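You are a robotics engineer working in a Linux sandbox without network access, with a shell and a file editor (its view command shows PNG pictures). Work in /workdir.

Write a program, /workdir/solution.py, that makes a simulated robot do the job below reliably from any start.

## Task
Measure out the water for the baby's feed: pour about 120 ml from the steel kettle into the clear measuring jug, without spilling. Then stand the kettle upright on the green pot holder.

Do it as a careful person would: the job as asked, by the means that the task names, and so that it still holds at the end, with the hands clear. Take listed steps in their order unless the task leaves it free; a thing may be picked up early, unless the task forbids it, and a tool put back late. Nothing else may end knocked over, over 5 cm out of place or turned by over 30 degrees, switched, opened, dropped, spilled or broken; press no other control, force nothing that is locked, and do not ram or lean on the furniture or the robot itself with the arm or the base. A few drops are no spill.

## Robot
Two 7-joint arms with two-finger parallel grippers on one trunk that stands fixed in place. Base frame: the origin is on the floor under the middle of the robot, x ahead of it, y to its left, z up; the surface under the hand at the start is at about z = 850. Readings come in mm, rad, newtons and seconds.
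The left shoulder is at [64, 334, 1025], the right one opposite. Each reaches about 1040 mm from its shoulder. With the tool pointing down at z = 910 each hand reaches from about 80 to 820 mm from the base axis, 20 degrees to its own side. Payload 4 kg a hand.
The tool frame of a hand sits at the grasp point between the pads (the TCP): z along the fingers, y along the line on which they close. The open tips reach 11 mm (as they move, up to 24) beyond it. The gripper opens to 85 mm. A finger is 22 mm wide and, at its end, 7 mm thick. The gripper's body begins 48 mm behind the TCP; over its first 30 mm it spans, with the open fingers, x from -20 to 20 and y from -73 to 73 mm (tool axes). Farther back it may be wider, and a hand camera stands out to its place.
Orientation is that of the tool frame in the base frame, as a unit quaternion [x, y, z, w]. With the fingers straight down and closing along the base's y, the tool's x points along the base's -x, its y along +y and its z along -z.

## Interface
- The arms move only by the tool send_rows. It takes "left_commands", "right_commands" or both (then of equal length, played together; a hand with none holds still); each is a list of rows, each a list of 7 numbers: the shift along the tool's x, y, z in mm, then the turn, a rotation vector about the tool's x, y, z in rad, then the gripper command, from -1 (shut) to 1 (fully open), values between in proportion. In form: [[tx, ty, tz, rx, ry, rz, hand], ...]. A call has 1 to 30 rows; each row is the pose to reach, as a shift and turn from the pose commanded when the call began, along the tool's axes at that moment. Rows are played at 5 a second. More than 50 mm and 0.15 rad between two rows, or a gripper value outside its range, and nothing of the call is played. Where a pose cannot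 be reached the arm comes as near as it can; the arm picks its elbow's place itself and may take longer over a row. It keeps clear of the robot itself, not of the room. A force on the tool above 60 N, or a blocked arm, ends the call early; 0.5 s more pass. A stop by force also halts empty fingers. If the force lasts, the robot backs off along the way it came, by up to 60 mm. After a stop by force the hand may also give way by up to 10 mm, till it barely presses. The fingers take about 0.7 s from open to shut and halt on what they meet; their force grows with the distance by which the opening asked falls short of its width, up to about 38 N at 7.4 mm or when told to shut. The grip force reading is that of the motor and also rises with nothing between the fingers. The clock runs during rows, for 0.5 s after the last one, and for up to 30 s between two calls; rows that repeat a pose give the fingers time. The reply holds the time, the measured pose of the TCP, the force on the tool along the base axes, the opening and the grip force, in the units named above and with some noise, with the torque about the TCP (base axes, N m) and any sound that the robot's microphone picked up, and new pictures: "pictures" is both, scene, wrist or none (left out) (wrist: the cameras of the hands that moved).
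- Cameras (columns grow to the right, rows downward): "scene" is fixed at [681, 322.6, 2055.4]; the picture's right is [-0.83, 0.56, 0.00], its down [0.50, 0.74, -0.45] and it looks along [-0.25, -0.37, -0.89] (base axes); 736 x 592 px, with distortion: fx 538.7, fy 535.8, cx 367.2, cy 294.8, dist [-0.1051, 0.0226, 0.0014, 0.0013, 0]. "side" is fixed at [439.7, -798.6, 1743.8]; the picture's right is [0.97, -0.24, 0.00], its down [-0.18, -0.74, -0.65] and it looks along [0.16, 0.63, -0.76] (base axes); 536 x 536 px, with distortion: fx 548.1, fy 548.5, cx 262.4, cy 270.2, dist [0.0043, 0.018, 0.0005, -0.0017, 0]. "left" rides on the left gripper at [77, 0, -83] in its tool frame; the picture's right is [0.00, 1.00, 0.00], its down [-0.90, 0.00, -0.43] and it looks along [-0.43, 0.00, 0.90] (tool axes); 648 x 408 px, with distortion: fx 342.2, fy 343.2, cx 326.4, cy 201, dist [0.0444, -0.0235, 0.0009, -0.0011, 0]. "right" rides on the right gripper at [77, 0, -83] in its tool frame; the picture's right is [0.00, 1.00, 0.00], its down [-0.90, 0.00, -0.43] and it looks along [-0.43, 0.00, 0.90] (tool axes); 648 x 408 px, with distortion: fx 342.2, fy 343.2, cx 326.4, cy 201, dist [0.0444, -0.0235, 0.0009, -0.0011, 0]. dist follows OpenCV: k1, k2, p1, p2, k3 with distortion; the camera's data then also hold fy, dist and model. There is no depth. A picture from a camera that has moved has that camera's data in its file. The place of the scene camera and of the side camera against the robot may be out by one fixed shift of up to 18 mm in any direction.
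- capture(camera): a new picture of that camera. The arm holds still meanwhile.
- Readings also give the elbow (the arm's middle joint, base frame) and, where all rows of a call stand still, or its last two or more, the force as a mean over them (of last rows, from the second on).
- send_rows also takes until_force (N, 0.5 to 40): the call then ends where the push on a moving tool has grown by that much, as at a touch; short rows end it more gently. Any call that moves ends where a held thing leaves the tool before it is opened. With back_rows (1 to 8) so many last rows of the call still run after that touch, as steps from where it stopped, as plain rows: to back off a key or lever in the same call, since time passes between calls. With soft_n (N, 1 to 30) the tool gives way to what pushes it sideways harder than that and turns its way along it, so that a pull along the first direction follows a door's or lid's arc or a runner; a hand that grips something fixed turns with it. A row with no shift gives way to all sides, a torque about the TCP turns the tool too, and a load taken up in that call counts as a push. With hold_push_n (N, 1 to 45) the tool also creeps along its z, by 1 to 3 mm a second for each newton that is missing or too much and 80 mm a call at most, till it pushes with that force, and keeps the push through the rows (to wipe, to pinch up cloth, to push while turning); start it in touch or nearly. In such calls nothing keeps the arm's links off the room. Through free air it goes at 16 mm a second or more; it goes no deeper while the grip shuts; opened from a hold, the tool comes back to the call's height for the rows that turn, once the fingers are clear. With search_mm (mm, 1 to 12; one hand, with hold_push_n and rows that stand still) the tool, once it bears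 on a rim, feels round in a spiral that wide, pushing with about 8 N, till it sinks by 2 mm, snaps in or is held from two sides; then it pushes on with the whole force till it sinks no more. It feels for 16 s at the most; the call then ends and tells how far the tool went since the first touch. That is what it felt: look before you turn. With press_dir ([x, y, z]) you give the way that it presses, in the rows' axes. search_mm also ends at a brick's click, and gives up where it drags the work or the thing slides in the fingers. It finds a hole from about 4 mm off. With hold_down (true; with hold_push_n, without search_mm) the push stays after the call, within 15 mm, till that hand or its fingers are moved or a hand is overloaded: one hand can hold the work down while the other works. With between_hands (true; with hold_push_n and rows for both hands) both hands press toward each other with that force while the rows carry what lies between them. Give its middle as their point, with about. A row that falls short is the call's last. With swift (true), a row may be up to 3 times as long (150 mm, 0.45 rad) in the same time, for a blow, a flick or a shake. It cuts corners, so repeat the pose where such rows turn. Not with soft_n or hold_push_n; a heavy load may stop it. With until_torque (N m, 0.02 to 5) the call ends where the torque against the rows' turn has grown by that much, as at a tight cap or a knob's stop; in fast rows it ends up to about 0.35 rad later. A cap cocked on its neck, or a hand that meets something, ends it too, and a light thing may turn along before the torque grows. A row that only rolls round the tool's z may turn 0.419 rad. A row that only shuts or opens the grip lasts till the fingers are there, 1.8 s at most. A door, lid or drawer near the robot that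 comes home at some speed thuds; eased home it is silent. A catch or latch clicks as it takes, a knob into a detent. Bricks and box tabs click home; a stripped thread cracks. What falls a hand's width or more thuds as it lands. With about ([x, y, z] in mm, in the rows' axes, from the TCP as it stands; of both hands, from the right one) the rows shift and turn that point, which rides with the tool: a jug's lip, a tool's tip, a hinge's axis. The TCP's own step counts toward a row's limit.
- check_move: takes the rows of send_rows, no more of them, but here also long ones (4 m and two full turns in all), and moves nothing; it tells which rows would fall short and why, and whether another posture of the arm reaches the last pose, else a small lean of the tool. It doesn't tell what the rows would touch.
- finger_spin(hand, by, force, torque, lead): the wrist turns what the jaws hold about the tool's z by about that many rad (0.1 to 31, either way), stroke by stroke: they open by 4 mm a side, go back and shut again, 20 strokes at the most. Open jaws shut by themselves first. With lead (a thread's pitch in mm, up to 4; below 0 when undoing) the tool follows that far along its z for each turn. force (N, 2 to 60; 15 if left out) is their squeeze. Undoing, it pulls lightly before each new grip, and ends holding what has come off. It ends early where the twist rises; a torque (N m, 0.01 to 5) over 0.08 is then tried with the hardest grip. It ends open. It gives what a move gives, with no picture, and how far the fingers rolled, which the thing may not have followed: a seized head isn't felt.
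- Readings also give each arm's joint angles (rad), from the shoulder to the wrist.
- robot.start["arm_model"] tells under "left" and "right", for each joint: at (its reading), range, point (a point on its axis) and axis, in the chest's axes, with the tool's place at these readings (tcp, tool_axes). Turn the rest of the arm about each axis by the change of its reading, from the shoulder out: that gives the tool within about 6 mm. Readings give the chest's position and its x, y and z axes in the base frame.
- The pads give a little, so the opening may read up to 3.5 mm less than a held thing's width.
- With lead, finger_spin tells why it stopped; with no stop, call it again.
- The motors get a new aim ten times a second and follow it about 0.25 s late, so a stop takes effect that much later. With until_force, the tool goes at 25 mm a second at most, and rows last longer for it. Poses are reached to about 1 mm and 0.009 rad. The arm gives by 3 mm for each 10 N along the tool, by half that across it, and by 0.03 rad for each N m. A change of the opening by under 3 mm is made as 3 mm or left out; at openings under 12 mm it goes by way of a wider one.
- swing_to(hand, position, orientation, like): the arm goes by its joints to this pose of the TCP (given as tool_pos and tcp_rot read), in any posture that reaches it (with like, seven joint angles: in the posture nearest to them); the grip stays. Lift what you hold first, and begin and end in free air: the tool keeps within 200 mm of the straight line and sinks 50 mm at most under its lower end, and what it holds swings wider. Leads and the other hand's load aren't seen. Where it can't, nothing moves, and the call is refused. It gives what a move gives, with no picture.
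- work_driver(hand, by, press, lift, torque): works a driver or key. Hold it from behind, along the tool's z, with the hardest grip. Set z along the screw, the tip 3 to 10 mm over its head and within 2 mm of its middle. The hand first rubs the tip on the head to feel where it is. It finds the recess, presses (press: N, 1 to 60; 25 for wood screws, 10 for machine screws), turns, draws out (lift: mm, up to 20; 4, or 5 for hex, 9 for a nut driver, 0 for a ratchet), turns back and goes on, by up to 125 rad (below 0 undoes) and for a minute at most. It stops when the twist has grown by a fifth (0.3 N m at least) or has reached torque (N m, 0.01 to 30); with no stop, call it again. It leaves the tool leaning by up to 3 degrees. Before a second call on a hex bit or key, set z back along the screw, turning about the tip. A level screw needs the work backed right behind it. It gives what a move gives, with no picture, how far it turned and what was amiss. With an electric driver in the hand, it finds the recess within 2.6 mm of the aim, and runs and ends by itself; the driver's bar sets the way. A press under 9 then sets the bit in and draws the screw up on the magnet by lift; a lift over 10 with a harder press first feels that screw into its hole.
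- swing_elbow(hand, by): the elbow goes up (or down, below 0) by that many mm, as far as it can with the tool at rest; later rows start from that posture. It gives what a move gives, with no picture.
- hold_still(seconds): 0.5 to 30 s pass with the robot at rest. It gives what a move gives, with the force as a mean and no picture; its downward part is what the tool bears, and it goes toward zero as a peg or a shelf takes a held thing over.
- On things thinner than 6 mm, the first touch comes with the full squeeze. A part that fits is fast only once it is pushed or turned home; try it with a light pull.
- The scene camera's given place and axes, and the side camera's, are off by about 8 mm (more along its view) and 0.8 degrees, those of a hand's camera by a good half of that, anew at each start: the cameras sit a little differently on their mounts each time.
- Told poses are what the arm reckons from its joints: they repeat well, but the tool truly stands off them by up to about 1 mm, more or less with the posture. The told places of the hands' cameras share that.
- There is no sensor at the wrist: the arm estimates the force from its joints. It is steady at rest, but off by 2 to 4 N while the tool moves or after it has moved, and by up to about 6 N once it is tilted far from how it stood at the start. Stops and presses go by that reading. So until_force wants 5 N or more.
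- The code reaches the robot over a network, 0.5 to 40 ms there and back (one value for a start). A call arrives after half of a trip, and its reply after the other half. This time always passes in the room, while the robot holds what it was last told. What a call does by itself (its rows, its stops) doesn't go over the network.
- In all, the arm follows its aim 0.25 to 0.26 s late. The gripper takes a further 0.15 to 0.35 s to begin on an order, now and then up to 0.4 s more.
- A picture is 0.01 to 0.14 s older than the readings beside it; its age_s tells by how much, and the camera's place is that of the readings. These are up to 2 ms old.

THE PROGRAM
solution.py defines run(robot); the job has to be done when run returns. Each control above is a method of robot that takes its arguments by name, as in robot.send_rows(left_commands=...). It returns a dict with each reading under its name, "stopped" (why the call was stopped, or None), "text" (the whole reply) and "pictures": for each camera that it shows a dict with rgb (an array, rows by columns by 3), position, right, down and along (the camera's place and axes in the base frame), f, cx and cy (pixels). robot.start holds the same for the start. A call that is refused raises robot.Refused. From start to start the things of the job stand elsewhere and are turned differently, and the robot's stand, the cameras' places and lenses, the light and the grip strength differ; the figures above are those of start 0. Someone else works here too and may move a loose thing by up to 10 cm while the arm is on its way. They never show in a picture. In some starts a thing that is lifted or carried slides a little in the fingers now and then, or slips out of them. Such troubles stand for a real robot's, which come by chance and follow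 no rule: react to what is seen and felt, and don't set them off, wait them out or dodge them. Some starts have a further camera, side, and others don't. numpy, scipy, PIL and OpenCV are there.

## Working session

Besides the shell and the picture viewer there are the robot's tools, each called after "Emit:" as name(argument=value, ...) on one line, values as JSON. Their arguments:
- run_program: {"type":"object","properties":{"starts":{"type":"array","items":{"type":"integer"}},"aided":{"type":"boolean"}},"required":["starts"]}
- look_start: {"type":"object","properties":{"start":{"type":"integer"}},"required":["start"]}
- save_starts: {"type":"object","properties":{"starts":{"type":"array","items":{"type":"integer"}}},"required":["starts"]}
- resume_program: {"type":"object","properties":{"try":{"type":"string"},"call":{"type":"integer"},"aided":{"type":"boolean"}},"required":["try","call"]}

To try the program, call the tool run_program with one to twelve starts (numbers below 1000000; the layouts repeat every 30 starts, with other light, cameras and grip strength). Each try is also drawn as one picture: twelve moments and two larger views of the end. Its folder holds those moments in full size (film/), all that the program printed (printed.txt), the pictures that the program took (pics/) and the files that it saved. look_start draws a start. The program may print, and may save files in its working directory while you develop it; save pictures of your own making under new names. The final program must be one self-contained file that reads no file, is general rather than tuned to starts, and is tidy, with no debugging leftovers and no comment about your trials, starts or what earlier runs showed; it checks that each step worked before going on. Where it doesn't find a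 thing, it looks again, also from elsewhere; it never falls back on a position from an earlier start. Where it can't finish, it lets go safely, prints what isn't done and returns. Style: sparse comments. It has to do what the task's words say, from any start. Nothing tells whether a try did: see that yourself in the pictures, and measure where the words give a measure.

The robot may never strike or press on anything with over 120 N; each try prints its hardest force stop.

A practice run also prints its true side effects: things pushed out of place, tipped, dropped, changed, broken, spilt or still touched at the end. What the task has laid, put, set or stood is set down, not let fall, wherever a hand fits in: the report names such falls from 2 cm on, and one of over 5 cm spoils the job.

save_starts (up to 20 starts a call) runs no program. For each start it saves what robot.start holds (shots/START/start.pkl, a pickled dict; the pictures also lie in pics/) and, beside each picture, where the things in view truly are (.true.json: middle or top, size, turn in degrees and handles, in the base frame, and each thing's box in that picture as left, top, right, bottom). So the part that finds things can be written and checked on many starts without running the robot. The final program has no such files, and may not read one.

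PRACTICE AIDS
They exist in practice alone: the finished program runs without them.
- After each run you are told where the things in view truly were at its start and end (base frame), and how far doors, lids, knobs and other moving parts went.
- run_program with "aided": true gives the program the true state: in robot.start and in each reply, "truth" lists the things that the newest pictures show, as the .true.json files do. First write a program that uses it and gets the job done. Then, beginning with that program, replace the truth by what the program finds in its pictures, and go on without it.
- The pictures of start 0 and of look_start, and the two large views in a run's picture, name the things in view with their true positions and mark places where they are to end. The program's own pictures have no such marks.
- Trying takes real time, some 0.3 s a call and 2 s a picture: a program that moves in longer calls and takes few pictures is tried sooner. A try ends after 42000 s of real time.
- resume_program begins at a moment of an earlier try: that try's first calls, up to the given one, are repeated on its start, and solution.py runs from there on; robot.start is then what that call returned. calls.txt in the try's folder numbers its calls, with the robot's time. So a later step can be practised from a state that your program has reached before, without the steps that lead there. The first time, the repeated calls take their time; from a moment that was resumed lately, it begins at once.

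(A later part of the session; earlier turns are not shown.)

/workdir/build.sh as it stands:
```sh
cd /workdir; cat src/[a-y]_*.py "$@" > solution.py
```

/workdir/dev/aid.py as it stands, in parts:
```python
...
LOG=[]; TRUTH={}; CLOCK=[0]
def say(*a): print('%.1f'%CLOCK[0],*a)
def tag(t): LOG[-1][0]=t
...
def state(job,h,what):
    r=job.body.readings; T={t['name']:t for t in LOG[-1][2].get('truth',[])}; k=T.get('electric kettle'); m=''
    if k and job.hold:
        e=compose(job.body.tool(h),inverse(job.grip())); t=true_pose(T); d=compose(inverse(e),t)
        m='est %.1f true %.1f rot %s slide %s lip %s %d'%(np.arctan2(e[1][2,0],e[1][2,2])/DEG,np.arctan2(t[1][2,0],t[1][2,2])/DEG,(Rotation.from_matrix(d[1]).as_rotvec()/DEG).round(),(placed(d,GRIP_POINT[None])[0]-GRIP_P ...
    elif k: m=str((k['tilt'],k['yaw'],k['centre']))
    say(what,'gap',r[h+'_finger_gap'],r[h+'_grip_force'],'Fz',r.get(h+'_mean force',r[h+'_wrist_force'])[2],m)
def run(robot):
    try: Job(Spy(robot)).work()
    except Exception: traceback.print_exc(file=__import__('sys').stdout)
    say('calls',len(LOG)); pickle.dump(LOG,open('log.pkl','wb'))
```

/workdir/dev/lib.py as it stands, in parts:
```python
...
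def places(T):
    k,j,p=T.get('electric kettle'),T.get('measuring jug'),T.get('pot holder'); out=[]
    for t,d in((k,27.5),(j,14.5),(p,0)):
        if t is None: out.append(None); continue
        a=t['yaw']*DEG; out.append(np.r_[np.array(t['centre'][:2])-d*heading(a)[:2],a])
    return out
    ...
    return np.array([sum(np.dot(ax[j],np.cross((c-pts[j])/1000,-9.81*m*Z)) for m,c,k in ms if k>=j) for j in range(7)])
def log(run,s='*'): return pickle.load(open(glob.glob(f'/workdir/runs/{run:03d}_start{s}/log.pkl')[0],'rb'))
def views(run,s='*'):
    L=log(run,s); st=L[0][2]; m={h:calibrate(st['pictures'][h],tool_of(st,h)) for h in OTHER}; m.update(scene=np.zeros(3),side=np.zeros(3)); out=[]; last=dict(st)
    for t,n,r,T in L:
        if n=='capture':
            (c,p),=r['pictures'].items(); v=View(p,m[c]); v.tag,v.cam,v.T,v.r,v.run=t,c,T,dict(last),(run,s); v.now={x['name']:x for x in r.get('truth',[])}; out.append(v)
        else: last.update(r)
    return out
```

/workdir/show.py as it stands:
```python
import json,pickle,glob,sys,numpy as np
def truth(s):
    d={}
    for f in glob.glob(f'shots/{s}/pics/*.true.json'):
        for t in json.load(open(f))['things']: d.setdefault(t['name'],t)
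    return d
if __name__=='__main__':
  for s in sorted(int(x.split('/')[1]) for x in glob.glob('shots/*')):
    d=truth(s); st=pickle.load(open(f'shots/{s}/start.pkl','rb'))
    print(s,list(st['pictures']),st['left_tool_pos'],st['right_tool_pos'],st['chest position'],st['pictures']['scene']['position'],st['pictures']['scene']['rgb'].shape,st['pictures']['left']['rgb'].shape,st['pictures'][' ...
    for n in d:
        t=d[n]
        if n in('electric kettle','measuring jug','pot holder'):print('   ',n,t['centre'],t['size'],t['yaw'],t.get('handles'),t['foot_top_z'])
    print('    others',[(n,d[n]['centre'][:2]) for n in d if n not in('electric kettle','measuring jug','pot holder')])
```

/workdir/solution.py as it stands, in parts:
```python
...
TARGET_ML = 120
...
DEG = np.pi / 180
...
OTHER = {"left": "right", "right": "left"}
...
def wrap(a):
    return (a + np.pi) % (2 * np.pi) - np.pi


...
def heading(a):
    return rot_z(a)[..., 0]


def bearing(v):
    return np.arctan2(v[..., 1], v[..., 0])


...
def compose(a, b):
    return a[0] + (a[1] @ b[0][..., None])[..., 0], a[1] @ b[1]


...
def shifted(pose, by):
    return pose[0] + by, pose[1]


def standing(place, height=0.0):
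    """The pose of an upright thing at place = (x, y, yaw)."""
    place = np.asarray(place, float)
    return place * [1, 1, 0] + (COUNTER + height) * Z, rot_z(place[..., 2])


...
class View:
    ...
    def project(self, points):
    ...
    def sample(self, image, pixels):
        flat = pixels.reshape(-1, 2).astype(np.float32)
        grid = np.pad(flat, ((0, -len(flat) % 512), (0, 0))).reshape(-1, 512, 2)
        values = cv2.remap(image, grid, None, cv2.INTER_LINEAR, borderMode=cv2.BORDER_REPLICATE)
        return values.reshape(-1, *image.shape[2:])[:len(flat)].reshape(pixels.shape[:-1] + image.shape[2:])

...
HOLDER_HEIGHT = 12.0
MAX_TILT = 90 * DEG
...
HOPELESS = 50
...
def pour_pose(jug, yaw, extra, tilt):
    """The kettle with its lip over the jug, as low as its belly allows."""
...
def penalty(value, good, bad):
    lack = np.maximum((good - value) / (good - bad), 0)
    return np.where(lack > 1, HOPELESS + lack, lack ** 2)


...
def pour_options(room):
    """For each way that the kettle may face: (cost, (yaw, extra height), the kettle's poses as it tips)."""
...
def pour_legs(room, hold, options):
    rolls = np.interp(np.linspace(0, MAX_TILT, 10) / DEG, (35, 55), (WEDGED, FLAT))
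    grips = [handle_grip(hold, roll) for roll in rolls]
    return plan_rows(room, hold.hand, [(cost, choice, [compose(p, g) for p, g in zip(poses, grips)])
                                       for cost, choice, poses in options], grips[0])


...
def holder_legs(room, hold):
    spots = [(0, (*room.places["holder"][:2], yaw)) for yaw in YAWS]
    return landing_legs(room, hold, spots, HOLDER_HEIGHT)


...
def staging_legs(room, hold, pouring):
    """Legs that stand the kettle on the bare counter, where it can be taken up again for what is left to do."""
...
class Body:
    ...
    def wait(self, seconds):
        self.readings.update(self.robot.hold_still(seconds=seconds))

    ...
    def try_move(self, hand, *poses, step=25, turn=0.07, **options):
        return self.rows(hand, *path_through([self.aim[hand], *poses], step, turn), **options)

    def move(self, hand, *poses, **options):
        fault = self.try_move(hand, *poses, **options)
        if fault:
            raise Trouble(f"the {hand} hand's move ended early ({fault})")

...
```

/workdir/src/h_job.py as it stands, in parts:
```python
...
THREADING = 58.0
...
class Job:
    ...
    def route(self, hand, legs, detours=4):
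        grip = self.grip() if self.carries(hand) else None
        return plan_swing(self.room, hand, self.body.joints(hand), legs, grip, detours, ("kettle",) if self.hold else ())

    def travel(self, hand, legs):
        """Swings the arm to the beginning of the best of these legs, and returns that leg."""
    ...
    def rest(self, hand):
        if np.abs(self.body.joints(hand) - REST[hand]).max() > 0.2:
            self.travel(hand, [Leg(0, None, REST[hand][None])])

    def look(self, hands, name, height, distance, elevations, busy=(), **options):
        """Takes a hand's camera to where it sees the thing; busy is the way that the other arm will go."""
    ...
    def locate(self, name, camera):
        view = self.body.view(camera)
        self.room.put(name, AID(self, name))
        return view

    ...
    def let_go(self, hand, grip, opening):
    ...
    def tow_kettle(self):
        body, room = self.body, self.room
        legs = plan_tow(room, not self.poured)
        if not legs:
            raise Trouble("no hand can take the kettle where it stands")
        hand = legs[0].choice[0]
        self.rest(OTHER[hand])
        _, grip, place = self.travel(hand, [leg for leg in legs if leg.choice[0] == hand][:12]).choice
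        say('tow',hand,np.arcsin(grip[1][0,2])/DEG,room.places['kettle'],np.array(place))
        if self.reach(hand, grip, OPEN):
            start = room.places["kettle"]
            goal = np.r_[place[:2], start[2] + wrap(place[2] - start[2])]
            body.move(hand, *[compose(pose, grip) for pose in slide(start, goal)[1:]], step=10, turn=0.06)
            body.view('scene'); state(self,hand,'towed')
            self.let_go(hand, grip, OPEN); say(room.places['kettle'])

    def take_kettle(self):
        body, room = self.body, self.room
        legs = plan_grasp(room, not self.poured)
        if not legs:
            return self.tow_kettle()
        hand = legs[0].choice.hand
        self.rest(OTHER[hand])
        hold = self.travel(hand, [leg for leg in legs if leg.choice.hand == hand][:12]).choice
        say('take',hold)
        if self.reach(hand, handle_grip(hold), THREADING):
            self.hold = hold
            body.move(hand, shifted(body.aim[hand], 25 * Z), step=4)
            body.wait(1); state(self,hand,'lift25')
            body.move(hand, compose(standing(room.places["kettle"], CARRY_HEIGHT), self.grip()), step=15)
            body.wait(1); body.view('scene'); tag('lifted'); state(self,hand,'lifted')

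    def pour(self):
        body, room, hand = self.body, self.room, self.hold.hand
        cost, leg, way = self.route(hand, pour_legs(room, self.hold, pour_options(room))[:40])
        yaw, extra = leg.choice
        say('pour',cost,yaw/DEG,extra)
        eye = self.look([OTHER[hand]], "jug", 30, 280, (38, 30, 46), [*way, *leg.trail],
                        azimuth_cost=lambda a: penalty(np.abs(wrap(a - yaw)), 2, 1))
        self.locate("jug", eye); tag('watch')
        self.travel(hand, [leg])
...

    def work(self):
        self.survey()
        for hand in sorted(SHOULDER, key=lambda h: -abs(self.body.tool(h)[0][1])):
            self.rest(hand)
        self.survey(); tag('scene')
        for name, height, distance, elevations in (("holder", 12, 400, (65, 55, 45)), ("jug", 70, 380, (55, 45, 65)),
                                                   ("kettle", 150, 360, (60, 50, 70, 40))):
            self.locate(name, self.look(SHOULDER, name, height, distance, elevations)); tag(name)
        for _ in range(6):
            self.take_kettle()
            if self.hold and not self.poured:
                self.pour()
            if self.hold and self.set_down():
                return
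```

View /workdir/pics/m.png

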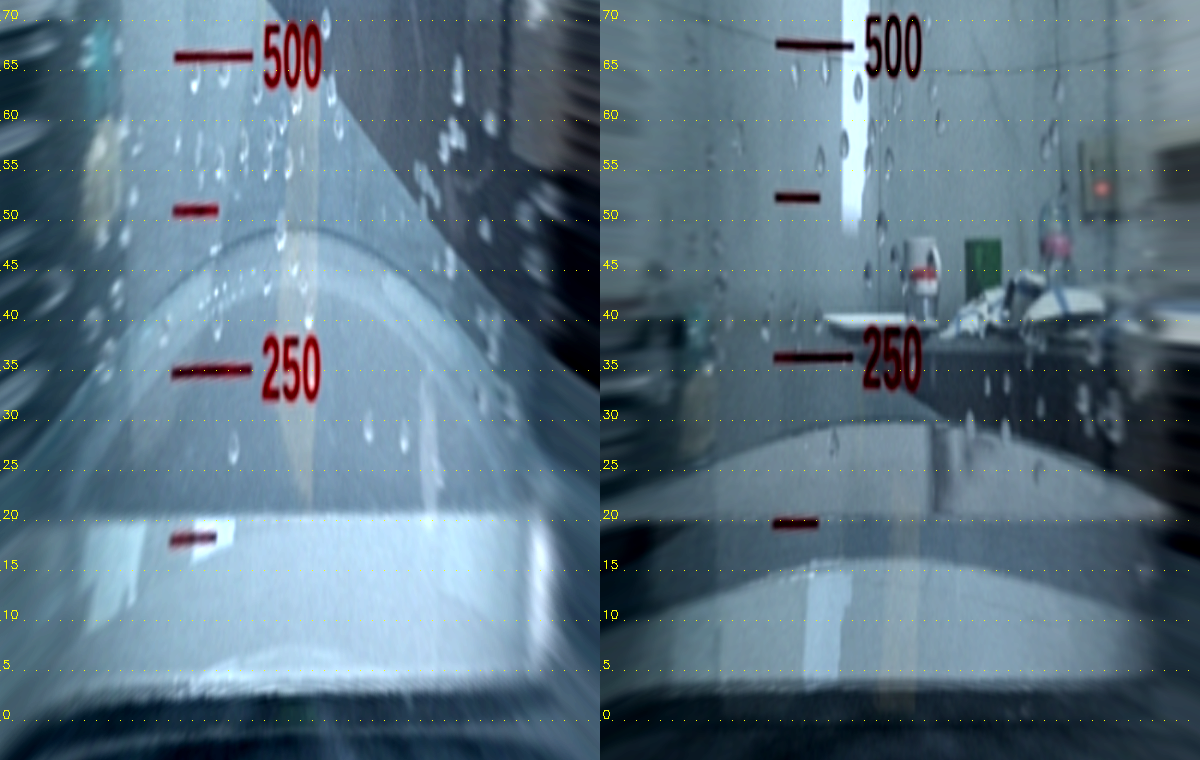

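```bash
cd /workdir && cat > src/d_level.py <<'E'


JUG_FLOOR, ML_PER_MM = 3.5, 7.3


class Gauge:
    """Reads the water in the jug from a camera at rest: it shows as a changed band on the near wall."""

    def __init__(self, empty, jug):
        floor = standing(jug, JUG_FLOOR)[0]
        self.depths = np.arange(-8, 50, 0.25)
        around = heading(bearing(empty.eye - floor) + np.linspace(-45, 45, 41) * DEG)
        depth = self.depths[:, None, None]
        self.wall = empty.project(floor + (46.5 + 0.07 * depth) * around + depth * Z)
        self.floor = empty.project(floor + np.sqrt(np.arange(3000) / 2)[:, None] * heading(2.4 * np.arange(3000)))
        self.empty = empty

    def speckle(self, view):
        """How much the jug's floor has changed in fine detail, as it does with the first drops."""
        change = view.light - self.empty.light
        fine = cv2.GaussianBlur(change, (0, 0), 0.7) - cv2.GaussianBlur(change, (0, 0), 3)
        return np.percentile(np.abs(view.sample(fine, self.floor)), 97)

    def profile(self, view):
        change = ndimage.gaussian_filter(view.sample(view.light - self.empty.light, self.wall), (1, 1))
        return np.median(np.abs(change - np.median(change[self.depths > 35])), axis=1)

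    def read(self, view):
        profile = self.profile(view)
        total = np.cumsum(profile - max(0.04, 0.5 * profile.max()))
        bottom = total[self.depths < 6].argmin()
        return ML_PER_MM * 0.25 * total[bottom:].argmax()
E
python3 - <<'E'
s=open('src/h_job.py').read()
a=s.index('    def pour(self)'); b=s.index('    def work(')
s=s[:a]+'''    def line_up(self):
        """Brings the kettle to the jug, with the other hand's camera on it; returns that hand and the way to pour."""
        body, room, hand = self.body, self.room, self.hold.hand
        for _ in range(4):
            planned = room.places["jug"]
            cost, leg, way = self.route(hand, pour_legs(room, self.hold, pour_options(room))[:40])
            yaw, extra = leg.choice
            say('pour',cost,yaw/DEG,extra)
            eye = self.look([OTHER[hand]], "jug", 50, 290, (34, 28, 42), [*way, *leg.trail],
                            azimuth_cost=lambda a: penalty(np.abs(wrap(a - yaw)), 2, 1))
            self.locate("jug", eye); tag('watch')
            self.travel(hand, [leg])
            body.wait(1.5)
            empty = self.locate("jug", eye); tag('empty'); state(self,hand,'ready')
            if np.linalg.norm((room.places["jug"] - planned)[:2]) < 20:
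                return eye, leg.choice, empty

    def tip(self, way, tilt, turn):
        """Turns the kettle about its lip, and makes up for what it turns in the jaws meanwhile."""
        body, hand = self.body, self.hold.hand
        for _ in range(4):
            grip = self.grip()
            frame = body.aim[hand][1] @ grip[1].T
            now = np.arctan2(frame[2, 0], frame[2, 2])
            tilts = np.linspace(now, tilt, 2 + int(abs(tilt - now) / 0.1))[1:]
            body.move(hand, *[compose(pour_pose(self.room.places["jug"], *way, t), grip) for t in tilts], step=12, turn=turn)
            if np.abs(self.grip()[1] - grip[1]).max() < 1.5 * DEG:
                return

    def pour(self):
        body, hand = self.body, self.hold.hand
        eye, way, empty = self.line_up()
        gauge = Gauge(empty, self.room.places["jug"])
        self.tip(way, 0, 0.03)
        self.tip(way, 25 * DEG, 0.04)
        grain = gauge.speckle(body.view(eye)); tag('dry'); state(self,hand,'dry %.3f'%grain)
        for tilt in np.arange(31, 90, 3) * DEG:
            self.tip(way, tilt, 0.02)
            view = body.view(eye); tag('seek')
            if gauge.speckle(view) > 1.7 * grain:
                break
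        state(self,hand,'onset %.1f %.3f'%(tilt/DEG,gauge.speckle(view)))
        slope, last = 30 / DEG, None
        for _ in range(12):
            self.tip(way, tilt, 0.03)
            body.wait(2.5)
            self.tip(way, tilt - 7 * DEG, 0.05)
            body.wait(1.5)
            ml = gauge.read(body.view(eye)); tag('sip'); state(self,hand,'sip %.1f ml %.0f'%(tilt/DEG,ml))
            if ml > TARGET_ML - 6 or tilt >= MAX_TILT:
                break
            if last and last[1] > 15 and tilt - last[0] > 1 * DEG:
                slope = max((ml - last[1]) / (tilt - last[0]), 15 / DEG)
            last = tilt, ml
            tilt += min(0.8 * (TARGET_ML - 4 - ml) / slope, 3 * DEG)
        for tilt in np.arange(tilt - 20 * DEG, 0, -15 * DEG):
            self.tip(way, tilt, 0.05)
        self.tip(way, 0, 0.04)
        ml = gauge.read(body.view(eye)); tag('poured'); state(self,hand,'poured ml %.0f'%ml)
        body.view(hand); tag('own_poured')
        self.poured = True

    def set_down(self):
        body, room, hand = self.body, self.room, self.hold.hand
        self.rest(OTHER[hand])
        for _ in range(3):
            planned = room.places["holder"]
            cost, leg, way = self.route(hand, holder_legs(room, self.hold)[:40], 8)
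            on_holder = cost < HOPELESS
            if not on_holder:
                cost, leg, way = self.route(hand, staging_legs(room, self.hold, not self.poured)[:40], 8)
            say('set down',on_holder,cost,np.array(leg.choice))
            height = HOLDER_HEIGHT if on_holder else 0
            eye = "scene"
            if on_holder:
                try:
                    eye = self.look([OTHER[hand]], "holder", 40, 480, (30, 22, 40), [*way, leg.trail[0]])
                except Trouble as e: say(e)
            self.travel(hand, [leg])
            self.locate("holder", eye); tag('above'); state(self,hand,'above')
            if not on_holder or np.linalg.norm((room.places["holder"] - planned)[:2]) < 10:
                break
        if on_holder: body.view('scene'); tag('above')
        body.move(hand, compose(standing(leg.choice, height + 30), self.grip()), step=15)
        body.wait(.6); state(self,hand,'low')
        say(body.try_move(hand, shifted(body.aim[hand], -50 * Z), step=2, until_force=7))
        body.wait(.6); body.view(eye); tag('touch'); state(self,hand,'touch')
        self.let_go(hand, self.grip(), THREADING); say(room.places['kettle'],np.array(leg.choice))
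        if on_holder: body.view(eye); tag('end')
        return on_holder

'''+s[b:]
s=s.replace("body.wait(1); body.view('scene'); tag('lifted'); state(self,hand,'lifted')","body.wait(.6); body.view(hand); tag('lifted'); state(self,hand,'lifted')")
s=s.replace("            body.view('scene'); state(self,hand,'towed')\n","")
open('src/h_job.py','w').write(s)
s=open('dev/aid.py').read()
s=s.replace("say('calls',len(LOG)); pickle.dump(LOG,open('log.pkl','wb'))","""say('calls',len(LOG))
    for x in LOG:
        for p in x[2].get('pictures',{}).values():
            if not isinstance(p['rgb'],bytes): p['rgb']=cv2.imencode('.png',np.asarray(p['rgb']))[1].tobytes()
    pickle.dump(LOG,open('log.pkl','wb'))""")
open('dev/aid.py','w').write(s)
s=open('dev/lib.py').read()
s+='''
def log(run,s='*'):
    L=pickle.load(open(glob.glob(f'/workdir/runs/{run:03d}_start{s}/log.pkl')[0],'rb'))
    for x in L:
        for p in x[2].get('pictures',{}).values():
            if isinstance(p['rgb'],bytes): p['rgb']=cv2.imdecode(np.frombuffer(p['rgb'],np.uint8),1)
    return L
'''
open('dev/lib.py','w').write(s)
E
sh build.sh dev/aid.py; python3 -c "exec(open('/workdir/solution.py').read())"
```

```text
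(no output)
```

Emit:
run_program(starts=[0,2,7,15,21,26], aided=true)

```text
start 0: the program ran to its end; ended at 196 s after 138 calls; force stops 0; side effects: none; picture: runs/020_start0/film.png
truly, at the start (base frame, mm): electric kettle middle [749.0, -326.0, 946.0], turned -14.0 degrees; measuring jug middle [285.0, -293.0, 922.0], turned -98.0 degrees; pot holder middle [385.0, 315.0, 856.0], turned -155.0 degrees; milk powder jar middle [515.0, 102.0, 897.0], turned -90.0 degrees; baby bottle middle [500.0, -77.0, 896.0], turned -115.0 degrees; measuring scoop middle [536.0, 99.0, 891.0], turned 179.0 degrees; jar lid middle [481.0, 11.0, 857.0], turned -90.0 degrees; kettle lid middle [723.0, -319.0, 1035.0], turned to -0.0 degrees (shut 0.0, open 80.0); baby bottle hood middle [571.0, -122.0, 884.0], turned -70.0 degrees; teal teat ring middle [571.0, -122.0, 877.0], turned -70.0 degrees
truly, at the end (base frame, mm): electric kettle middle [405.0, 323.0, 957.0], turned -3.0 degrees; measuring jug middle [285.0, -293.0, 922.0], turned -98.0 degrees; pot holder middle [392.0, 314.0, 856.0], turned -156.0 degrees; kettle switch middle [485.0, 320.0, 1048.0], turned to 0.0 degrees (shut 0.0, open 12.0); kettle lid middle [378.0, 327.0, 1045.0], turned to -0.0 degrees (shut 0.0, open 80.0); onion end middle [362.0, 660.0, 868.0], turned -20.0 degrees; milk powder jar middle [515.0, 102.0, 897.0], turned -90.0 degrees; chopping board middle [418.0, 687.0, 856.0], turned -88.0 degrees; lemon peel middle [445.0, 660.0, 868.0], turned -65.0 degrees; sink light switch middle [888.0, 300.0, 1118.0], turned to -7.0 degrees (shut -7.0, open 7.0); ceiling light switch middle [888.0, 324.0, 1115.0], turned to 7.0 degrees (shut -7.0, open 7.0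); jar lid middle [481.0, 11.0, 857.0], turned -90.0 degrees; right socket switch middle [888.0, 244.0, 1061.0], turned to -7.0 degrees (shut -7.0, open 7.0); left socket switch middle [888.0, 268.0, 1059.0], turned to -7.0 degrees (shut -7.0, open 7.0); baby bottle middle [500.0, -77.0, 896.0], turned -115.0 degrees
truly, parts that move: kettle lid turns from 0 (shut) to 80 (open) degrees: -0 at the start, -0 to -0 on the way, -0 at the end; sink light switch turns from -7 (shut) to 7 (open) degrees: -7 at the start, -7 to -7 on the way, -7 at the end; ceiling light switch turns from -7 (shut) to 7 (open) degrees: 7 at the start, 7 to 7 on the way, 7 at the end; right socket switch turns from -7 (shut) to 7 (open) degrees: -7 at the start, -7 to -7 on the way, -7 at the end; left socket switch turns from -7 (shut) to 7 (open) degrees: -7 at the start, -7 to -7 on the way, -7 at the end; kettle switch turns from 0 (shut) to 12 (open) degrees: 0 at the start, 0 to 0 on the way, 0 at the end
38.0 tow right 45.0 [ 722.32 -319.35   -0.24] [ 722.32 -319.35   -0.94]
44.6 shut gap 41.6 35.2 Fz 2.51 (0, -14.0, [750.0, -325.0, 946.0])
47.5 MOVED electric kettle [750.0, -325.0, 946.0] -14.0 [737.0, -342.0, 946.0] -53.0 send_rows
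52.8 [ 720.45 -320.04   -0.93]
64.1 take Hold(hand='right', side=1, pitch=np.float64(0.3839724354387525))
72.1 shut gap 26.4 38.3 Fz 1.28 (1, -52.0, [738.0, -344.0, 947.0])
75.6 lift25 gap 26.4 37.6 Fz -9.76 est -2.4 true -2.9 rot [1. 0. 2.] slide [ 2.  1. -0.] lip [ 2. -6.  1.] 2
79.6 lifted gap 30.0 37.7 Fz -9.89 est 6.2 true 0.9 rot [-5.  5. -1.] slide [  0.  -0. -11.] lip [ 7. 11.  8.] 2
79.6 pour 1.317859168034032 330.0 0
93.8 ready gap 28.4 37.7 Fz -9.7 est 1.4 true -6.0 rot [ 0.  7. -2.] slide [ -0.   3. -17.] lip [10.  8.  9.] 2
98.0 dry 0.028 gap 28.4 38.0 Fz -9.7 est 24.8 true 17.4 rot [ 1.  7. -2.] slide [ -0.   3. -17.] lip [ 6.  9. 13.] 2
125.1 onset 85.0 0.071 gap 22.4 38.3 Fz -9.7 est 85.0 true 72.9 rot [ 2. 12. -2.] slide [ -4.   1. -21.] lip [-18.   6.  18.] 2
132.1 sip 85.0 ml 51 gap 22.4 37.3 Fz -9.52 est 78.4 true 66.2 rot [ 1. 12. -2.] slide [ -4.   1. -21.] lip [-16.   6.  20.] 2
140.2 sip 86.7 ml 88 gap 22.4 37.9 Fz -10.17 est 80.0 true 67.9 rot [ 2. 12. -2.] slide [ -3.   1. -21.] lip [-17.   6.  20.] 2
148.3 sip 87.8 ml 115 gap 22.4 37.9 Fz -9.27 est 81.1 true 68.9 rot [ 2. 12. -2.] slide [ -3.   1. -21.] lip [-18.   6.  20.] 2
159.6 poured ml 120 gap 25.2 37.6 Fz -9.27 est 0.9 true -10.0 rot [ 0. 11. -3.] slide [ -3.   0. -23.] lip [14.  9. 15.] 2
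168.2 set down True 1.1768452779052216 [385. 315.   0.]
179.7 above gap 25.2 37.6 Fz -9.27 est -4.7 true -14.5 rot [-0. 10. -2.] slide [ -3.   0. -23.] lip [13.  9. 10.] 2
184.1 low gap 25.2 37.4 Fz -8.1 est -0.1 true -9.9 rot [-0. 10. -3.] slide [ -3.   0. -23.] lip [13.  9. 11.] 2
187.4 stopped in row 14 (right hand): the force on the tool changed by as much as was asked; the commanded pose now lies on the row's line, as far along as the tool got
188.6 touch gap 26.0 37.3 Fz -8.1 est 1.5 true -8.5 rot [ 1. 10. -3.] slide [ -3.   2. -22.] lip [13. 10. 13.] 2
191.0 MOVED pot holder [383.0, 315.0, 856.0] -155.0 [392.0, 314.0, 856.0] -156.0 send_rows
196.3 [377.54 324.44  -0.05] [385. 315.   0.]
196.3 calls 139

start 2: the program ran to its end; ended at 270 s after 170 calls; force stops 0; side effects: none; picture: runs/020_start2/film.png
truly, at the start (base frame, mm): electric kettle middle [741.0, -301.0, 946.0], turned 67.0 degrees; measuring jug middle [618.0, 99.0, 922.0], turned -106.0 degrees; pot holder middle [595.0, 408.0, 856.0], turned 66.0 degrees; kitchen scale tare button middle [345.0, -684.0, 869.0], slid to -0.0 (shut 0.0, open 2.0); kitchen scale middle [400.0, -770.0, 859.0], turned 180.0 degrees
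truly, at the end (base frame, mm): electric kettle middle [568.0, 395.0, 956.0], turned -149.0 degrees; measuring jug middle [618.0, 99.0, 922.0], turned -106.0 degrees; pot holder middle [595.0, 408.0, 856.0], turned 66.0 degrees; kettle switch middle [499.0, 351.0, 1047.0], turned to 0.0 degrees (shut 0.0, open 12.0); kettle lid middle [591.0, 407.0, 1045.0], turned to -0.0 degrees (shut 0.0, open 80.0); jar lid middle [782.0, 161.0, 857.0], turned -90.0 degrees
truly, parts that move: kitchen scale tare button slides from 0 (shut) to 2 (open) mm: -0 at the start, -0 to -0 on the way, -0 at the end; kettle lid turns from 0 (shut) to 80 (open) degrees: -0 at the start, -0 to -0 on the way, -0 at the end; kettle switch turns from 0 (shut) to 12 (open) degrees: 0 at the start, 0 to 0 on the way, 0 at the end; timer dial turns from 0 (shut) to 355 (open) degrees: 0 at the start, 0 to 0 on the way, 0 at the end
 0 gap 21.2 26.5 Fz -12.73 est 66.3 true 66.1 rot [-2.  0. -2.] slide [ 1. -0. -5.] lip [ 5.  8. -0.] 2
117.5 sip 76.0 ml 51 gap 21.2 27.2 Fz -12.7 est 68.9 true 67.3 rot [-2.  2. -1.] slide [ 0. -0. -6.] lip [1. 8. 2.] 2
125.6 sip 77.7 ml 86 gap 21.2 26.6 Fz -12.43 est 70.5 true 69.1 rot [-2.  1. -2.] slide [ 0. -0. -6.] lip [2. 9. 2.] 2
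133.8 sip 78.9 ml 108 gap 21.2 27.0 Fz -11.72 est 71.9 true 70.4 rot [-2.  1. -2.] slide [ 0.  0. -5.] lip [1. 8. 2.] 2
142.1 sip 79.3 ml 77 gap 21.2 26.7 Fz -12.07 est 72.6 true 71.0 rot [-2.  2. -1.] slide [ 1.  0. -5.] lip [1. 7. 3.] 2
150.4 sip 81.0 ml 159 gap 21.2 27.0 Fz -10.4 est 74.1 true 72.7 rot [-2.  1. -2.] slide [ 1. -0. -6.] lip [2. 8. 3.] 2
162.6 poured ml 153 gap 22.4 26.8 Fz -10.4 est 0.0 true -1.5 rot [-2.  2. -1.] slide [ 1. -0. -6.] lip [ 3.  7. -0.] 2
167.9 set down False 1.7825977467524363 [ 630.   -170.      3.14]
183.1 above gap 24.0 27.0 Fz -10.4 est -7.7 true -10.0 rot [-1.  2. -2.] slide [ 2.  0. -6.] lip [5. 9. 1.] 2
187.0 low gap 24.0 26.6 Fz -11.5 est -0.2 true -2.0 rot [-0.  2. -3.] slide [ 1. -0. -6.] lip [ 4. 10.  0.] 2
190.9 stopped in row 17 (right hand): the force on the tool changed by as much as was asked; the commanded pose now lies on the row's line, as far along as the tool got
192.0 touch gap 24.0 26.5 Fz -7.87 est -0.2 true -2.5 rot [-0.  2. -3.] slide [ 1.  0. -6.] lip [ 5. 10.  2.] 2
200.2 [ 632.48 -174.96    3.11] [ 630.   -170.      3.14]
218.5 take Hold(hand='left', side=1, pitch=np.float64(0.3839724354387525))
227.4 shut gap 26.8 26.8 Fz -2.26 (1, 178.0, [603.0, -173.0, 947.0])
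230.8 lift25 gap 26.8 26.4 Fz -11.12 est -1.1 true -1.9 rot [-1.  1.  1.] slide [ 2. -1. -0.] lip [ 3. -5.  3.] 2
235.4 lifted gap 26.8 26.7 Fz -11.12 est -0.0 true -1.1 rot [-1.  1.  2.] slide [ 2. -1. -1.] lip [ 4. -6.  3.] 2
235.4 set down True 0.30188580038383916 [595.   408.     3.67]
235.4 travel right 53.058379819095045 no free way
253.5 above gap 26.8 26.5 Fz -11.12 est -1.3 true -2.1 rot [-1.  1.  1.] slide [ 3.  0. -0.] lip [ 4. -4.  2.] 2
257.3 low gap 26.8 26.8 Fz -10.12 est -0.2 true -0.9 rot [-1.  1.  1.] slide [ 2. -1. -0.] lip [ 3. -4.  2.] 2
261.9 stopped in row 21 (left hand): the force on the tool changed by as much as was asked; the commanded pose now lies on the row's line, as far along as the tool got
263.1 touch gap 26.8 27.5 Fz -8.33 est -0.0 true -1.0 rot [-1.  1.  1.] slide [ 2. -0. -0.] lip [ 3. -4.  3.] 2
270.2 [591.57 409.16  -2.6 ] [595.   408.     3.67]
270.2 calls 171

start 7: the program ran to its end; ended at 264 s after 163 calls; force stops 0; side effects: none; picture: runs/020_start7/film.png
truly, at the start (base frame, mm): electric kettle middle [991.0, -351.0, 946.0], turned -143.0 degrees; measuring jug middle [591.0, -192.0, 922.0], turned -106.0 degrees; pot holder middle [586.0, 401.0, 856.0], turned 159.0 degrees
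truly, at the end (base frame, mm): electric kettle middle [600.0, 376.0, 957.0], turned -61.0 degrees; measuring jug middle [591.0, -192.0, 922.0], turned -106.0 degrees; pot holder middle [587.0, 402.0, 856.0], turned 159.0 degrees; kettle switch middle [641.0, 306.0, 1047.0], turned to 0.0 degrees (shut 0.0, open 12.0); kettle lid middle [589.0, 400.0, 1045.0], turned to -0.0 degrees (shut 0.0, open 80.0); kitchen scale tare button middle [345.0, -734.0, 869.0], slid to -0.0 (shut 0.0, open 2.0); milk powder jar middle [815.0, 202.0, 897.0], turned -90.0 degrees; measuring scoop middle [836.0, 199.0, 891.0], turned 179.0 degrees; jar lid middle [782.0, 111.0, 857.0], turned -90.0 degrees; kitchen scale middle [400.0, -820.0, 859.0], turned 180.0 degrees; baby bottle middle [801.0, 23.0, 896.0], turned -115.0 degrees; tea towel middle [119.0, -842.0, 869.0], its own corners [[84.0, -734.0, 851.0], [16.0, -851.0, 851.0], [277.0, -844.0, 851.0], [177.0, -814.0, 873.0]], 20% lying open
truly, parts that move: kitchen scale tare button slides from 0 (shut) to 2 (open) mm: -0 at the start, -0 to -0 on the way, -0 at the end; kettle switch turns from 0 (shut) to 12 (open) degrees: 0 at the start, 0 to 0 on the way, 0 at the end; kettle lid turns from 0 (shut) to 80 (open) degrees: -0 at the start, -0 to -0 on the way, -0 at the end
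 lip [4. 1. 6.] 2
110.7 dry 0.012 gap 27.3 35.6 Fz -9.36 est 24.6 true 23.1 rot [-0.  2.  0.] slide [2. 2. 0.] lip [1. 2. 7.] 2
132.2 onset 67.0 0.063 gap 21.1 36.1 Fz -9.36 est 66.7 true 67.2 rot [ 2. -1.  0.] slide [ 1.  2. -3.] lip [ 5. -2. -1.] 2
139.3 sip 67.0 ml 0 gap 21.1 36.1 Fz -10.35 est 60.2 true 60.4 rot [ 2. -0.  0.] slide [ 2.  2. -4.] lip [ 5. -2. -1.] 2
147.5 sip 70.0 ml 0 gap 21.1 35.8 Fz -8.65 est 63.1 true 63.2 rot [ 2. -0.  1.] slide [ 1.  2. -4.] lip [ 4. -2. -1.] 2
155.8 sip 73.0 ml 84 gap 21.1 35.6 Fz -8.82 est 66.0 true 66.3 rot [ 2. -0.  1.] slide [ 2.  2. -3.] lip [ 5. -2. -1.] 2
164.1 sip 73.9 ml 120 gap 21.1 36.0 Fz -8.88 est 66.9 true 66.9 rot [2. 0. 1.] slide [ 1.  2. -3.] lip [ 3. -3. -0.] 2
173.5 poured ml 120 gap 22.0 36.0 Fz -8.88 est 1.2 true 0.4 rot [ 2.  1. -0.] slide [ 1.  2. -4.] lip [ 2.  0. -1.] 2
179.4 set down False 2.782307411806115 [600.   160.     4.71]
193.6 above gap 24.9 36.0 Fz -8.88 est -5.7 true -8.3 rot [2. 3. 1.] slide [ 2.  1. -7.] lip [ 5. -4.  2.] 2
197.4 low gap 26.8 35.9 Fz -9.47 est 4.5 true -1.1 rot [ 4.  6. -0.] slide [  1.  -0. -12.] lip [ 8. -6.  8.] 2
200.6 stopped in row 13 (right hand): the force on the tool changed by as much as was asked; the commanded pose now lies on the row's line, as far along as the tool got
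201.7 touch gap 26.8 36.2 Fz -5.17 est 3.9 true -2.3 rot [3. 6. 0.] slide [  0.  -1. -12.] lip [ 9. -6. 10.] 2
210.0 [601.   159.5   -1.57] [600.   160.     4.71]
229.6 take Hold(hand='left', side=1, pitch=np.float64(0.20943951023931956))
237.7 shut gap 26.8 36.3 Fz -4.42 (1, -90.0, [602.0, 130.0, 947.0])
241.1 lift25 gap 26.8 35.6 Fz -12.68 est -1.2 true -1.9 rot [ 1.  1. -1.] slide [ 2. -0.  0.] lip [3. 2. 3.] 2
244.9 lifted gap 26.8 35.9 Fz -14.44 est 0.1 true -0.8 rot [ 1.  1. -0.] slide [ 2. -0. -0.] lip [3. 1. 3.] 2
244.9 set down True 0.09344626497033115 [586.   401.     5.24]
244.9 no hand can get a view of the holder
247.2 above gap 26.4 36.0 Fz -14.44 est -2.2 true -3.7 rot [-3.  2. -1.] slide [ 2. -2. -4.] lip [4. 4. 2.] 2
250.9 low gap 26.4 36.0 Fz -12.98 est -0.1 true -1.4 rot [-2.  1. -1.] slide [ 2. -1. -4.] lip [3. 4. 1.] 2
255.3 stopped in row 20 (left hand): the force on the tool changed by as much as was asked; the commanded pose now lies on the row's line, as far along as the tool got
256.4 touch gap 26.4 35.0 Fz -11.51 est -0.3 true -2.1 rot [-2.  2. -1.] slide [ 2. -2. -3.] lip [4. 6. 3.] 2
263.6 [586.67 400.05  -1.06] [586.   401.     5.24]
263.6 calls 164

start 15: the program ran to its end; ended at 192 s after 132 calls; force stops 0; side effects: none; picture: runs/020_start15/film.png
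truly, at the start (base frame, mm): electric kettle middle [521.0, -959.0, 946.0], turned -173.0 degrees; measuring jug middle [483.0, -331.0, 922.0], turned 151.0 degrees; pot holder middle [804.0, -219.0, 856.0], turned 56.0 degrees
truly, at the end (base frame, mm): electric kettle middle [780.0, -230.0, 957.0], turned -136.0 degrees; measuring jug middle [483.0, -331.0, 922.0], turned 151.0 degrees; pot holder middle [797.0, -226.0, 856.0], turned 55.0 degrees; kettle switch middle [721.0, -287.0, 1047.0], turned to 0.0 degrees (shut 0.0, open 12.0); kettle lid middle [799.0, -213.0, 1045.0], turned to -0.0 degrees (shut 0.0, open 80.0); milk powder jar middle [719.0, -433.0, 897.0], turned -135.0 degrees; measuring scoop middle [732.0, -450.0, 891.0], turned 134.0 degrees; jar lid middle [632.0, -474.0, 857.0], turned -135.0 degrees; onion end middle [1005.0, 69.0, 868.0], turned -65.0 degrees; baby bottle middle [582.0, -550.0, 896.0], turned -160.0 degrees; lemon peel middle [1064.0, 11.0, 868.0], turned -110.0 degrees; chopping board middle [1064.0, 49.0, 856.0], turned -133.0 degrees
truly, parts that move: kettle switch turns from 0 (shut) to 12 (open) degrees: 0 at the start, 0 to 0 on the way, 0 at the end; kettle lid turns from 0 (shut) to 80 (open) degrees: -0 at the start, -0 to -0 on the way, -0 at the end; right socket switch turns from -7 (shut) to 7 (open) degrees: -7 at the start, -7 to -7 on the way, -7 at the end; left socket switch turns from -7 (shut) to 7 (open) degrees: -7 at the start, -7 to -7 on the way, -7 at the end; sink light switch turns from -7 (shut) to 7 (open) degrees: -7 at the start, -7 to -7 on the way, -7 at the end; ceiling light switch turns from -7 (shut) to 7 (open) degrees: 7 at the start, 7 to 7 on the way, 7 at the end
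35.7 take Hold(hand='right', side=1, pitch=np.float64(0.20943951023931956))
44.5 shut gap 27.2 30.8 Fz -0.19 (1, -173.0, [520.0, -959.0, 947.0])
47.9 lift25 gap 28.0 30.6 Fz -9.82 est 1.2 true 0.0 rot [-2.  1.  1.] slide [ 2. -0. -1.] lip [ 3. -3.  3.] 2
51.7 lifted gap 28.4 30.9 Fz -10.75 est 0.7 true -0.8 rot [-2.  1.  1.] slide [ 1. -0. -1.] lip [ 3. -3.  4.] 2
51.7 pour 1.0457600284932176 300.0 25
70.2 ready gap 28.8 30.9 Fz -13.79 est 2.3 true 0.8 rot [-1.  1. -0.] slide [ 3. -1. -2.] lip [5. 2. 4.] 2
76.4 dry 0.033 gap 30.4 30.5 Fz -13.79 est 25.1 true 23.4 rot [-2.  2. -1.] slide [ 3. -4. -4.] lip [4. 1. 4.] 2
100.7 onset 73.0 0.072 gap 21.6 30.7 Fz -13.79 est 72.9 true 70.9 rot [2. 2. 1.] slide [ 2. -5. -6.] lip [  1. -12.   5.] 2
107.8 sip 73.0 ml 26 gap 21.6 30.8 Fz -13.79 est 66.0 true 63.5 rot [2. 3. 1.] slide [ 2. -5. -7.] lip [  0. -12.   6.] 2
115.9 sip 75.4 ml 51 gap 21.6 30.8 Fz -13.61 est 68.2 true 64.6 rot [2. 4. 1.] slide [ 1. -5. -6.] lip [ -4. -12.   8.] 2
124.3 sip 78.4 ml 102 gap 22.0 29.8 Fz -12.66 est 71.4 true 66.3 rot [3. 5. 0.] slide [ 1. -8. -6.] lip [ -8. -13.  12.] 2
132.5 sip 79.1 ml 119 gap 22.0 29.9 Fz -11.75 est 72.2 true 67.2 rot [3. 5. 0.] slide [ 1. -8. -7.] lip [ -8. -13.  11.] 2
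145.5 poured ml 119 gap 30.4 25.3 Fz -11.75 est 0.8 true -7.3 rot [ 6.  8. -0.] slide [  1. -16.  -7.] lip [ 13. -24.  21.] 2
150.3 set down True 0.7802258705123652 [ 804.   -219.      3.93]
174.8 above gap 32.1 24.7 Fz -11.75 est 7.3 true -1.2 rot [5. 9. 2.] slide [ -1. -17.  -7.] lip [ 10. -31.  23.] 2
178.6 low gap 32.1 24.5 Fz -11.3 est -0.0 true -8.5 rot [5. 9. 2.] slide [ -1. -17.  -8.] lip [ 13. -32.  21.] 2
183.3 stopped in row 21 (right hand): the force on the tool changed by as much as was asked; the commanded pose now lies on the row's line, as far along as the tool got
184.4 touch gap 32.1 24.5 Fz -8.21 est -0.3 true -9.0 rot [4. 9. 2.] slide [ -1. -17.  -8.] lip [ 13. -30.  22.] 2
186.3 MOVED electric kettle [771.0, -224.0, 963.0] -133.0 [780.0, -230.0, 957.0] -136.0 send_rows
186.3 MOVED pot holder [804.0, -219.0, 856.0] 55.0 [797.0, -226.0, 856.0] 55.0 send_rows
192.3 [ 799.78 -210.9    -2.37] [ 804.   -219.      3.93]
192.3 calls 133

start 21: the program ran to its end; ended at 219 s after 140 calls; force stops 0; side effects: none; picture: runs/020_start21/film.png
truly, at the start (base frame, mm): electric kettle middle [736.0, -333.0, 946.0], turned -7.0 degrees; measuring jug middle [468.0, 56.0, 922.0], turned 89.0 degrees; pot holder middle [535.0, 379.0, 856.0], turned 98.0 degrees; kitchen scale tare button middle [245.0, -634.0, 869.0], slid to -0.0 (shut 0.0, open 2.0); kitchen scale middle [300.0, -720.0, 859.0], turned 180.0 degrees
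truly, at the end (base frame, mm): electric kettle middle [543.0, 405.0, 957.0], turned 58.0 degrees; measuring jug middle [468.0, 56.0, 922.0], turned 89.0 degrees; pot holder middle [537.0, 380.0, 856.0], turned 98.0 degrees; kettle switch middle [587.0, 470.0, 1049.0], turned to 0.0 degrees (shut 0.0, open 12.0); kettle lid middle [529.0, 381.0, 1045.0], turned to -0.0 degrees (shut 0.0, open 80.0); milk powder jar middle [715.0, 302.0, 897.0], turned -90.0 degrees; measuring scoop middle [736.0, 299.0, 891.0], turned 179.0 degrees; baby bottle middle [701.0, 123.0, 896.0], turned -115.0 degrees; jar lid middle [682.0, 211.0, 857.0], turned -90.0 degrees; onion end middle [562.0, 860.0, 868.0], turned -20.0 degrees
truly, parts that move: kitchen scale tare button slides from 0 (shut) to 2 (open) mm: -0 at the start, -0 to -0 on the way, -0 at the end; kettle lid turns from 0 (shut) to 80 (open) degrees: -0 at the start, -0 to -0 on the way, -0 at the end; kettle switch turns from 0 (shut) to 12 (open) degrees: 0 at the start, 0 to 0 on the way, 0 at the end; right socket switch turns from -7 (shut) to 7 (open) degrees: -7 at the start, -7 to -7 on the way, -7 at the end; left socket switch turns from -7 (shut) to 7 (open) degrees: -7 at the start, -7 to -7 on the way, -7 at the end
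36.1 tow right 25.0 [ 708.7  -329.65   -0.12] [ 603.53 -147.88    0.58]
42.6 shut gap 42.5 21.9 Fz -0.51 (0, -7.0, [736.0, -333.0, 946.0])
48.5 MOVED electric kettle [736.0, -333.0, 946.0] -7.0 [627.0, -133.0, 947.0] 33.0 send_rows
54.2 [ 603.94 -146.98    0.58]
68.6 take Hold(hand='left', side=-1, pitch=np.float64(0.3839724354387525))
76.7 shut gap 27.4 24.9 Fz 2.83 (1, 33.0, [628.0, -131.0, 947.0])
80.8 lift25 gap 27.8 25.2 Fz -9.44 est 0.7 true -0.2 rot [ 0.  1. -0.] slide [ 2.  0. -1.] lip [3. 1. 3.] 2
84.8 lifted gap 28.5 24.8 Fz -8.27 est 1.0 true -0.2 rot [ 1.  1. -0.] slide [ 2.  1. -1.] lip [4. 1. 4.] 2
84.8 pour 0.5486245312572667 14.999999999999998 0
101.0 ready gap 28.9 25.1 Fz -7.99 est 2.1 true 1.0 rot [ 1.  1. -1.] slide [ 2.  0. -1.] lip [3. 3. 3.] 2
105.7 dry 0.010 gap 28.9 25.2 Fz -7.99 est 24.7 true 23.5 rot [ 1.  1. -1.] slide [ 2.  0. -1.] lip [2. 2. 5.] 2
133.5 onset 70.0 0.083 gap 21.1 24.3 Fz -7.99 est 69.8 true 70.5 rot [-2. -1. -3.] slide [ 2.  1. -4.] lip [ 7. 13. -1.] 2
140.6 sip 70.0 ml 0 gap 21.1 24.5 Fz -7.68 est 62.9 true 63.5 rot [-2. -1. -3.] slide [ 1.  0. -4.] lip [ 6. 13. -2.] 2
148.9 sip 73.0 ml 44 gap 21.1 24.6 Fz -7.65 est 66.0 true 65.1 rot [-2.  1. -2.] slide [ 1.  0. -4.] lip [ 2. 11.  2.] 2
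157.1 sip 74.9 ml 77 gap 21.1 25.1 Fz -7.5 est 67.9 true 67.1 rot [-2.  1. -2.] slide [ 1.  1. -4.] lip [ 3. 11.  1.] 2
165.2 sip 76.8 ml 117 gap 21.1 24.9 Fz -6.46 est 69.7 true 68.6 rot [-2.  1. -2.] slide [ 1.  0. -5.] lip [ 2. 12.  2.] 2
176.7 poured ml 122 gap 24.4 24.6 Fz -6.46 est 0.7 true -1.7 rot [ 1.  2. -2.] slide [ 1.  1. -5.] lip [4. 8. 3.] 2
186.2 set down True 0.37741683437566526 [535.   379.     1.05]
202.0 above gap 25.5 24.7 Fz -6.46 est -4.0 true -6.6 rot [ 2.  3. -2.] slide [ 1.  1. -5.] lip [5. 6. 4.] 2
205.8 low gap 25.5 25.4 Fz -6.95 est 0.0 true -2.4 rot [ 2.  2. -2.] slide [ 1.  1. -6.] lip [5. 6. 3.] 2
209.9 stopped in row 18 (left hand): the force on the tool changed by as much as was asked; the commanded pose now lies on the row's line, as far along as the tool got
211.0 touch gap 25.5 24.5 Fz -6.45 est -0.1 true -2.4 rot [ 2.  2. -2.] slide [ 2.  1. -5.] lip [5. 5. 3.] 2
219.2 [528.43 381.68   1.01] [535.   379.     1.05]
219.2 calls 141

start 26: the program ran to its end; ended at 59 s after 29 calls; force stops 0; side effects: kettle is still touched; picture: runs/020_start26/film.png
truly, at the start (base frame, mm): electric kettle middle [581.0, -295.0, 946.0], turned -155.0 degrees; measuring jug middle [521.0, -30.0, 922.0], turned 114.0 degrees; pot holder middle [562.0, 314.0, 856.0], turned 107.0 degrees; kettle switch middle [509.0, -329.0, 1038.0], turned to 0.0 degrees (shut 0.0, open 12.0); kettle lid middle [606.0, -284.0, 1035.0], turned to -0.0 degrees (shut 0.0, open 80.0)
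truly, at the end (base frame, mm): electric kettle middle [580.0, -293.0, 1129.0], turned -153.0 degrees; measuring jug middle [521.0, -30.0, 922.0], turned 114.0 degrees; pot holder middle [562.0, 314.0, 856.0], turned 107.0 degrees; kettle switch middle [507.0, -329.0, 1220.0], turned to 0.0 degrees (shut 0.0, open 12.0); kettle lid middle [603.0, -282.0, 1217.0], turned to -0.0 degrees (shut 0.0, open 80.0); kitchen scale tare button middle [295.0, -734.0, 869.0], slid to -0.0 (shut 0.0, open 2.0); kitchen scale middle [350.0, -820.0, 859.0], turned 180.0 degrees
truly, parts that move: kettle switch turns from 0 (shut) to 12 (open) degrees: 0 at the start, 0 to 0 on the way, 0 at the end; kettle lid turns from 0 (shut) to 80 (open) degrees: -0 at the start, -0 to -0 on the way, -0 at the end; kitchen scale tare button slides from 0 (shut) to 2 (open) mm: -0 at the start, -0 to -0 on the way, -0 at the end
43.0 take Hold(hand='left', side=1, pitch=np.float64(0.3839724354387525))
51.0 shut gap 26.6 38.9 Fz 3.05 (1, -154.0, [580.0, -295.0, 947.0])
55.4 lift25 gap 26.6 39.1 Fz -5.8 est -1.7 true -2.2 rot [-0.  1.  2.] slide [ 1. -0.  1.] lip [ 2. -6.  3.] 2
59.2 lifted gap 26.6 38.9 Fz -9.69 est -0.0 true -0.7 rot [0. 1. 1.] slide [ 1. -0.  1.] lip [ 2. -5.  3.] 2
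59.2 pour 0.7982684448536295 165.0 0
Traceback (most recent call last):
  File "solution.py", line 1044, in run
    try: Job(Spy(robot)).work()
         ~~~~~~~~~~~~~~~~~~~~^^
  File "solution.py", line 1001, in work
    self.pour()
    ~~~~~~~~~^^
  File "solution.py", line 930, in pour
    eye, way, empty = self.line_up()
                      ~~~~~~~~~~~~^^
  File "solution.py", line 907, in line_up
    eye = self.look([OTHER[hand]], "jug", 50, 290, (34, 28, 42), [*way, *leg.trail],
  File "solution.py", line 825, in look
    raise Trouble(f"no hand can get a view of the {name}")
<run_path>.Trouble: no hand can get a view of the jug
59.2 calls 30
```

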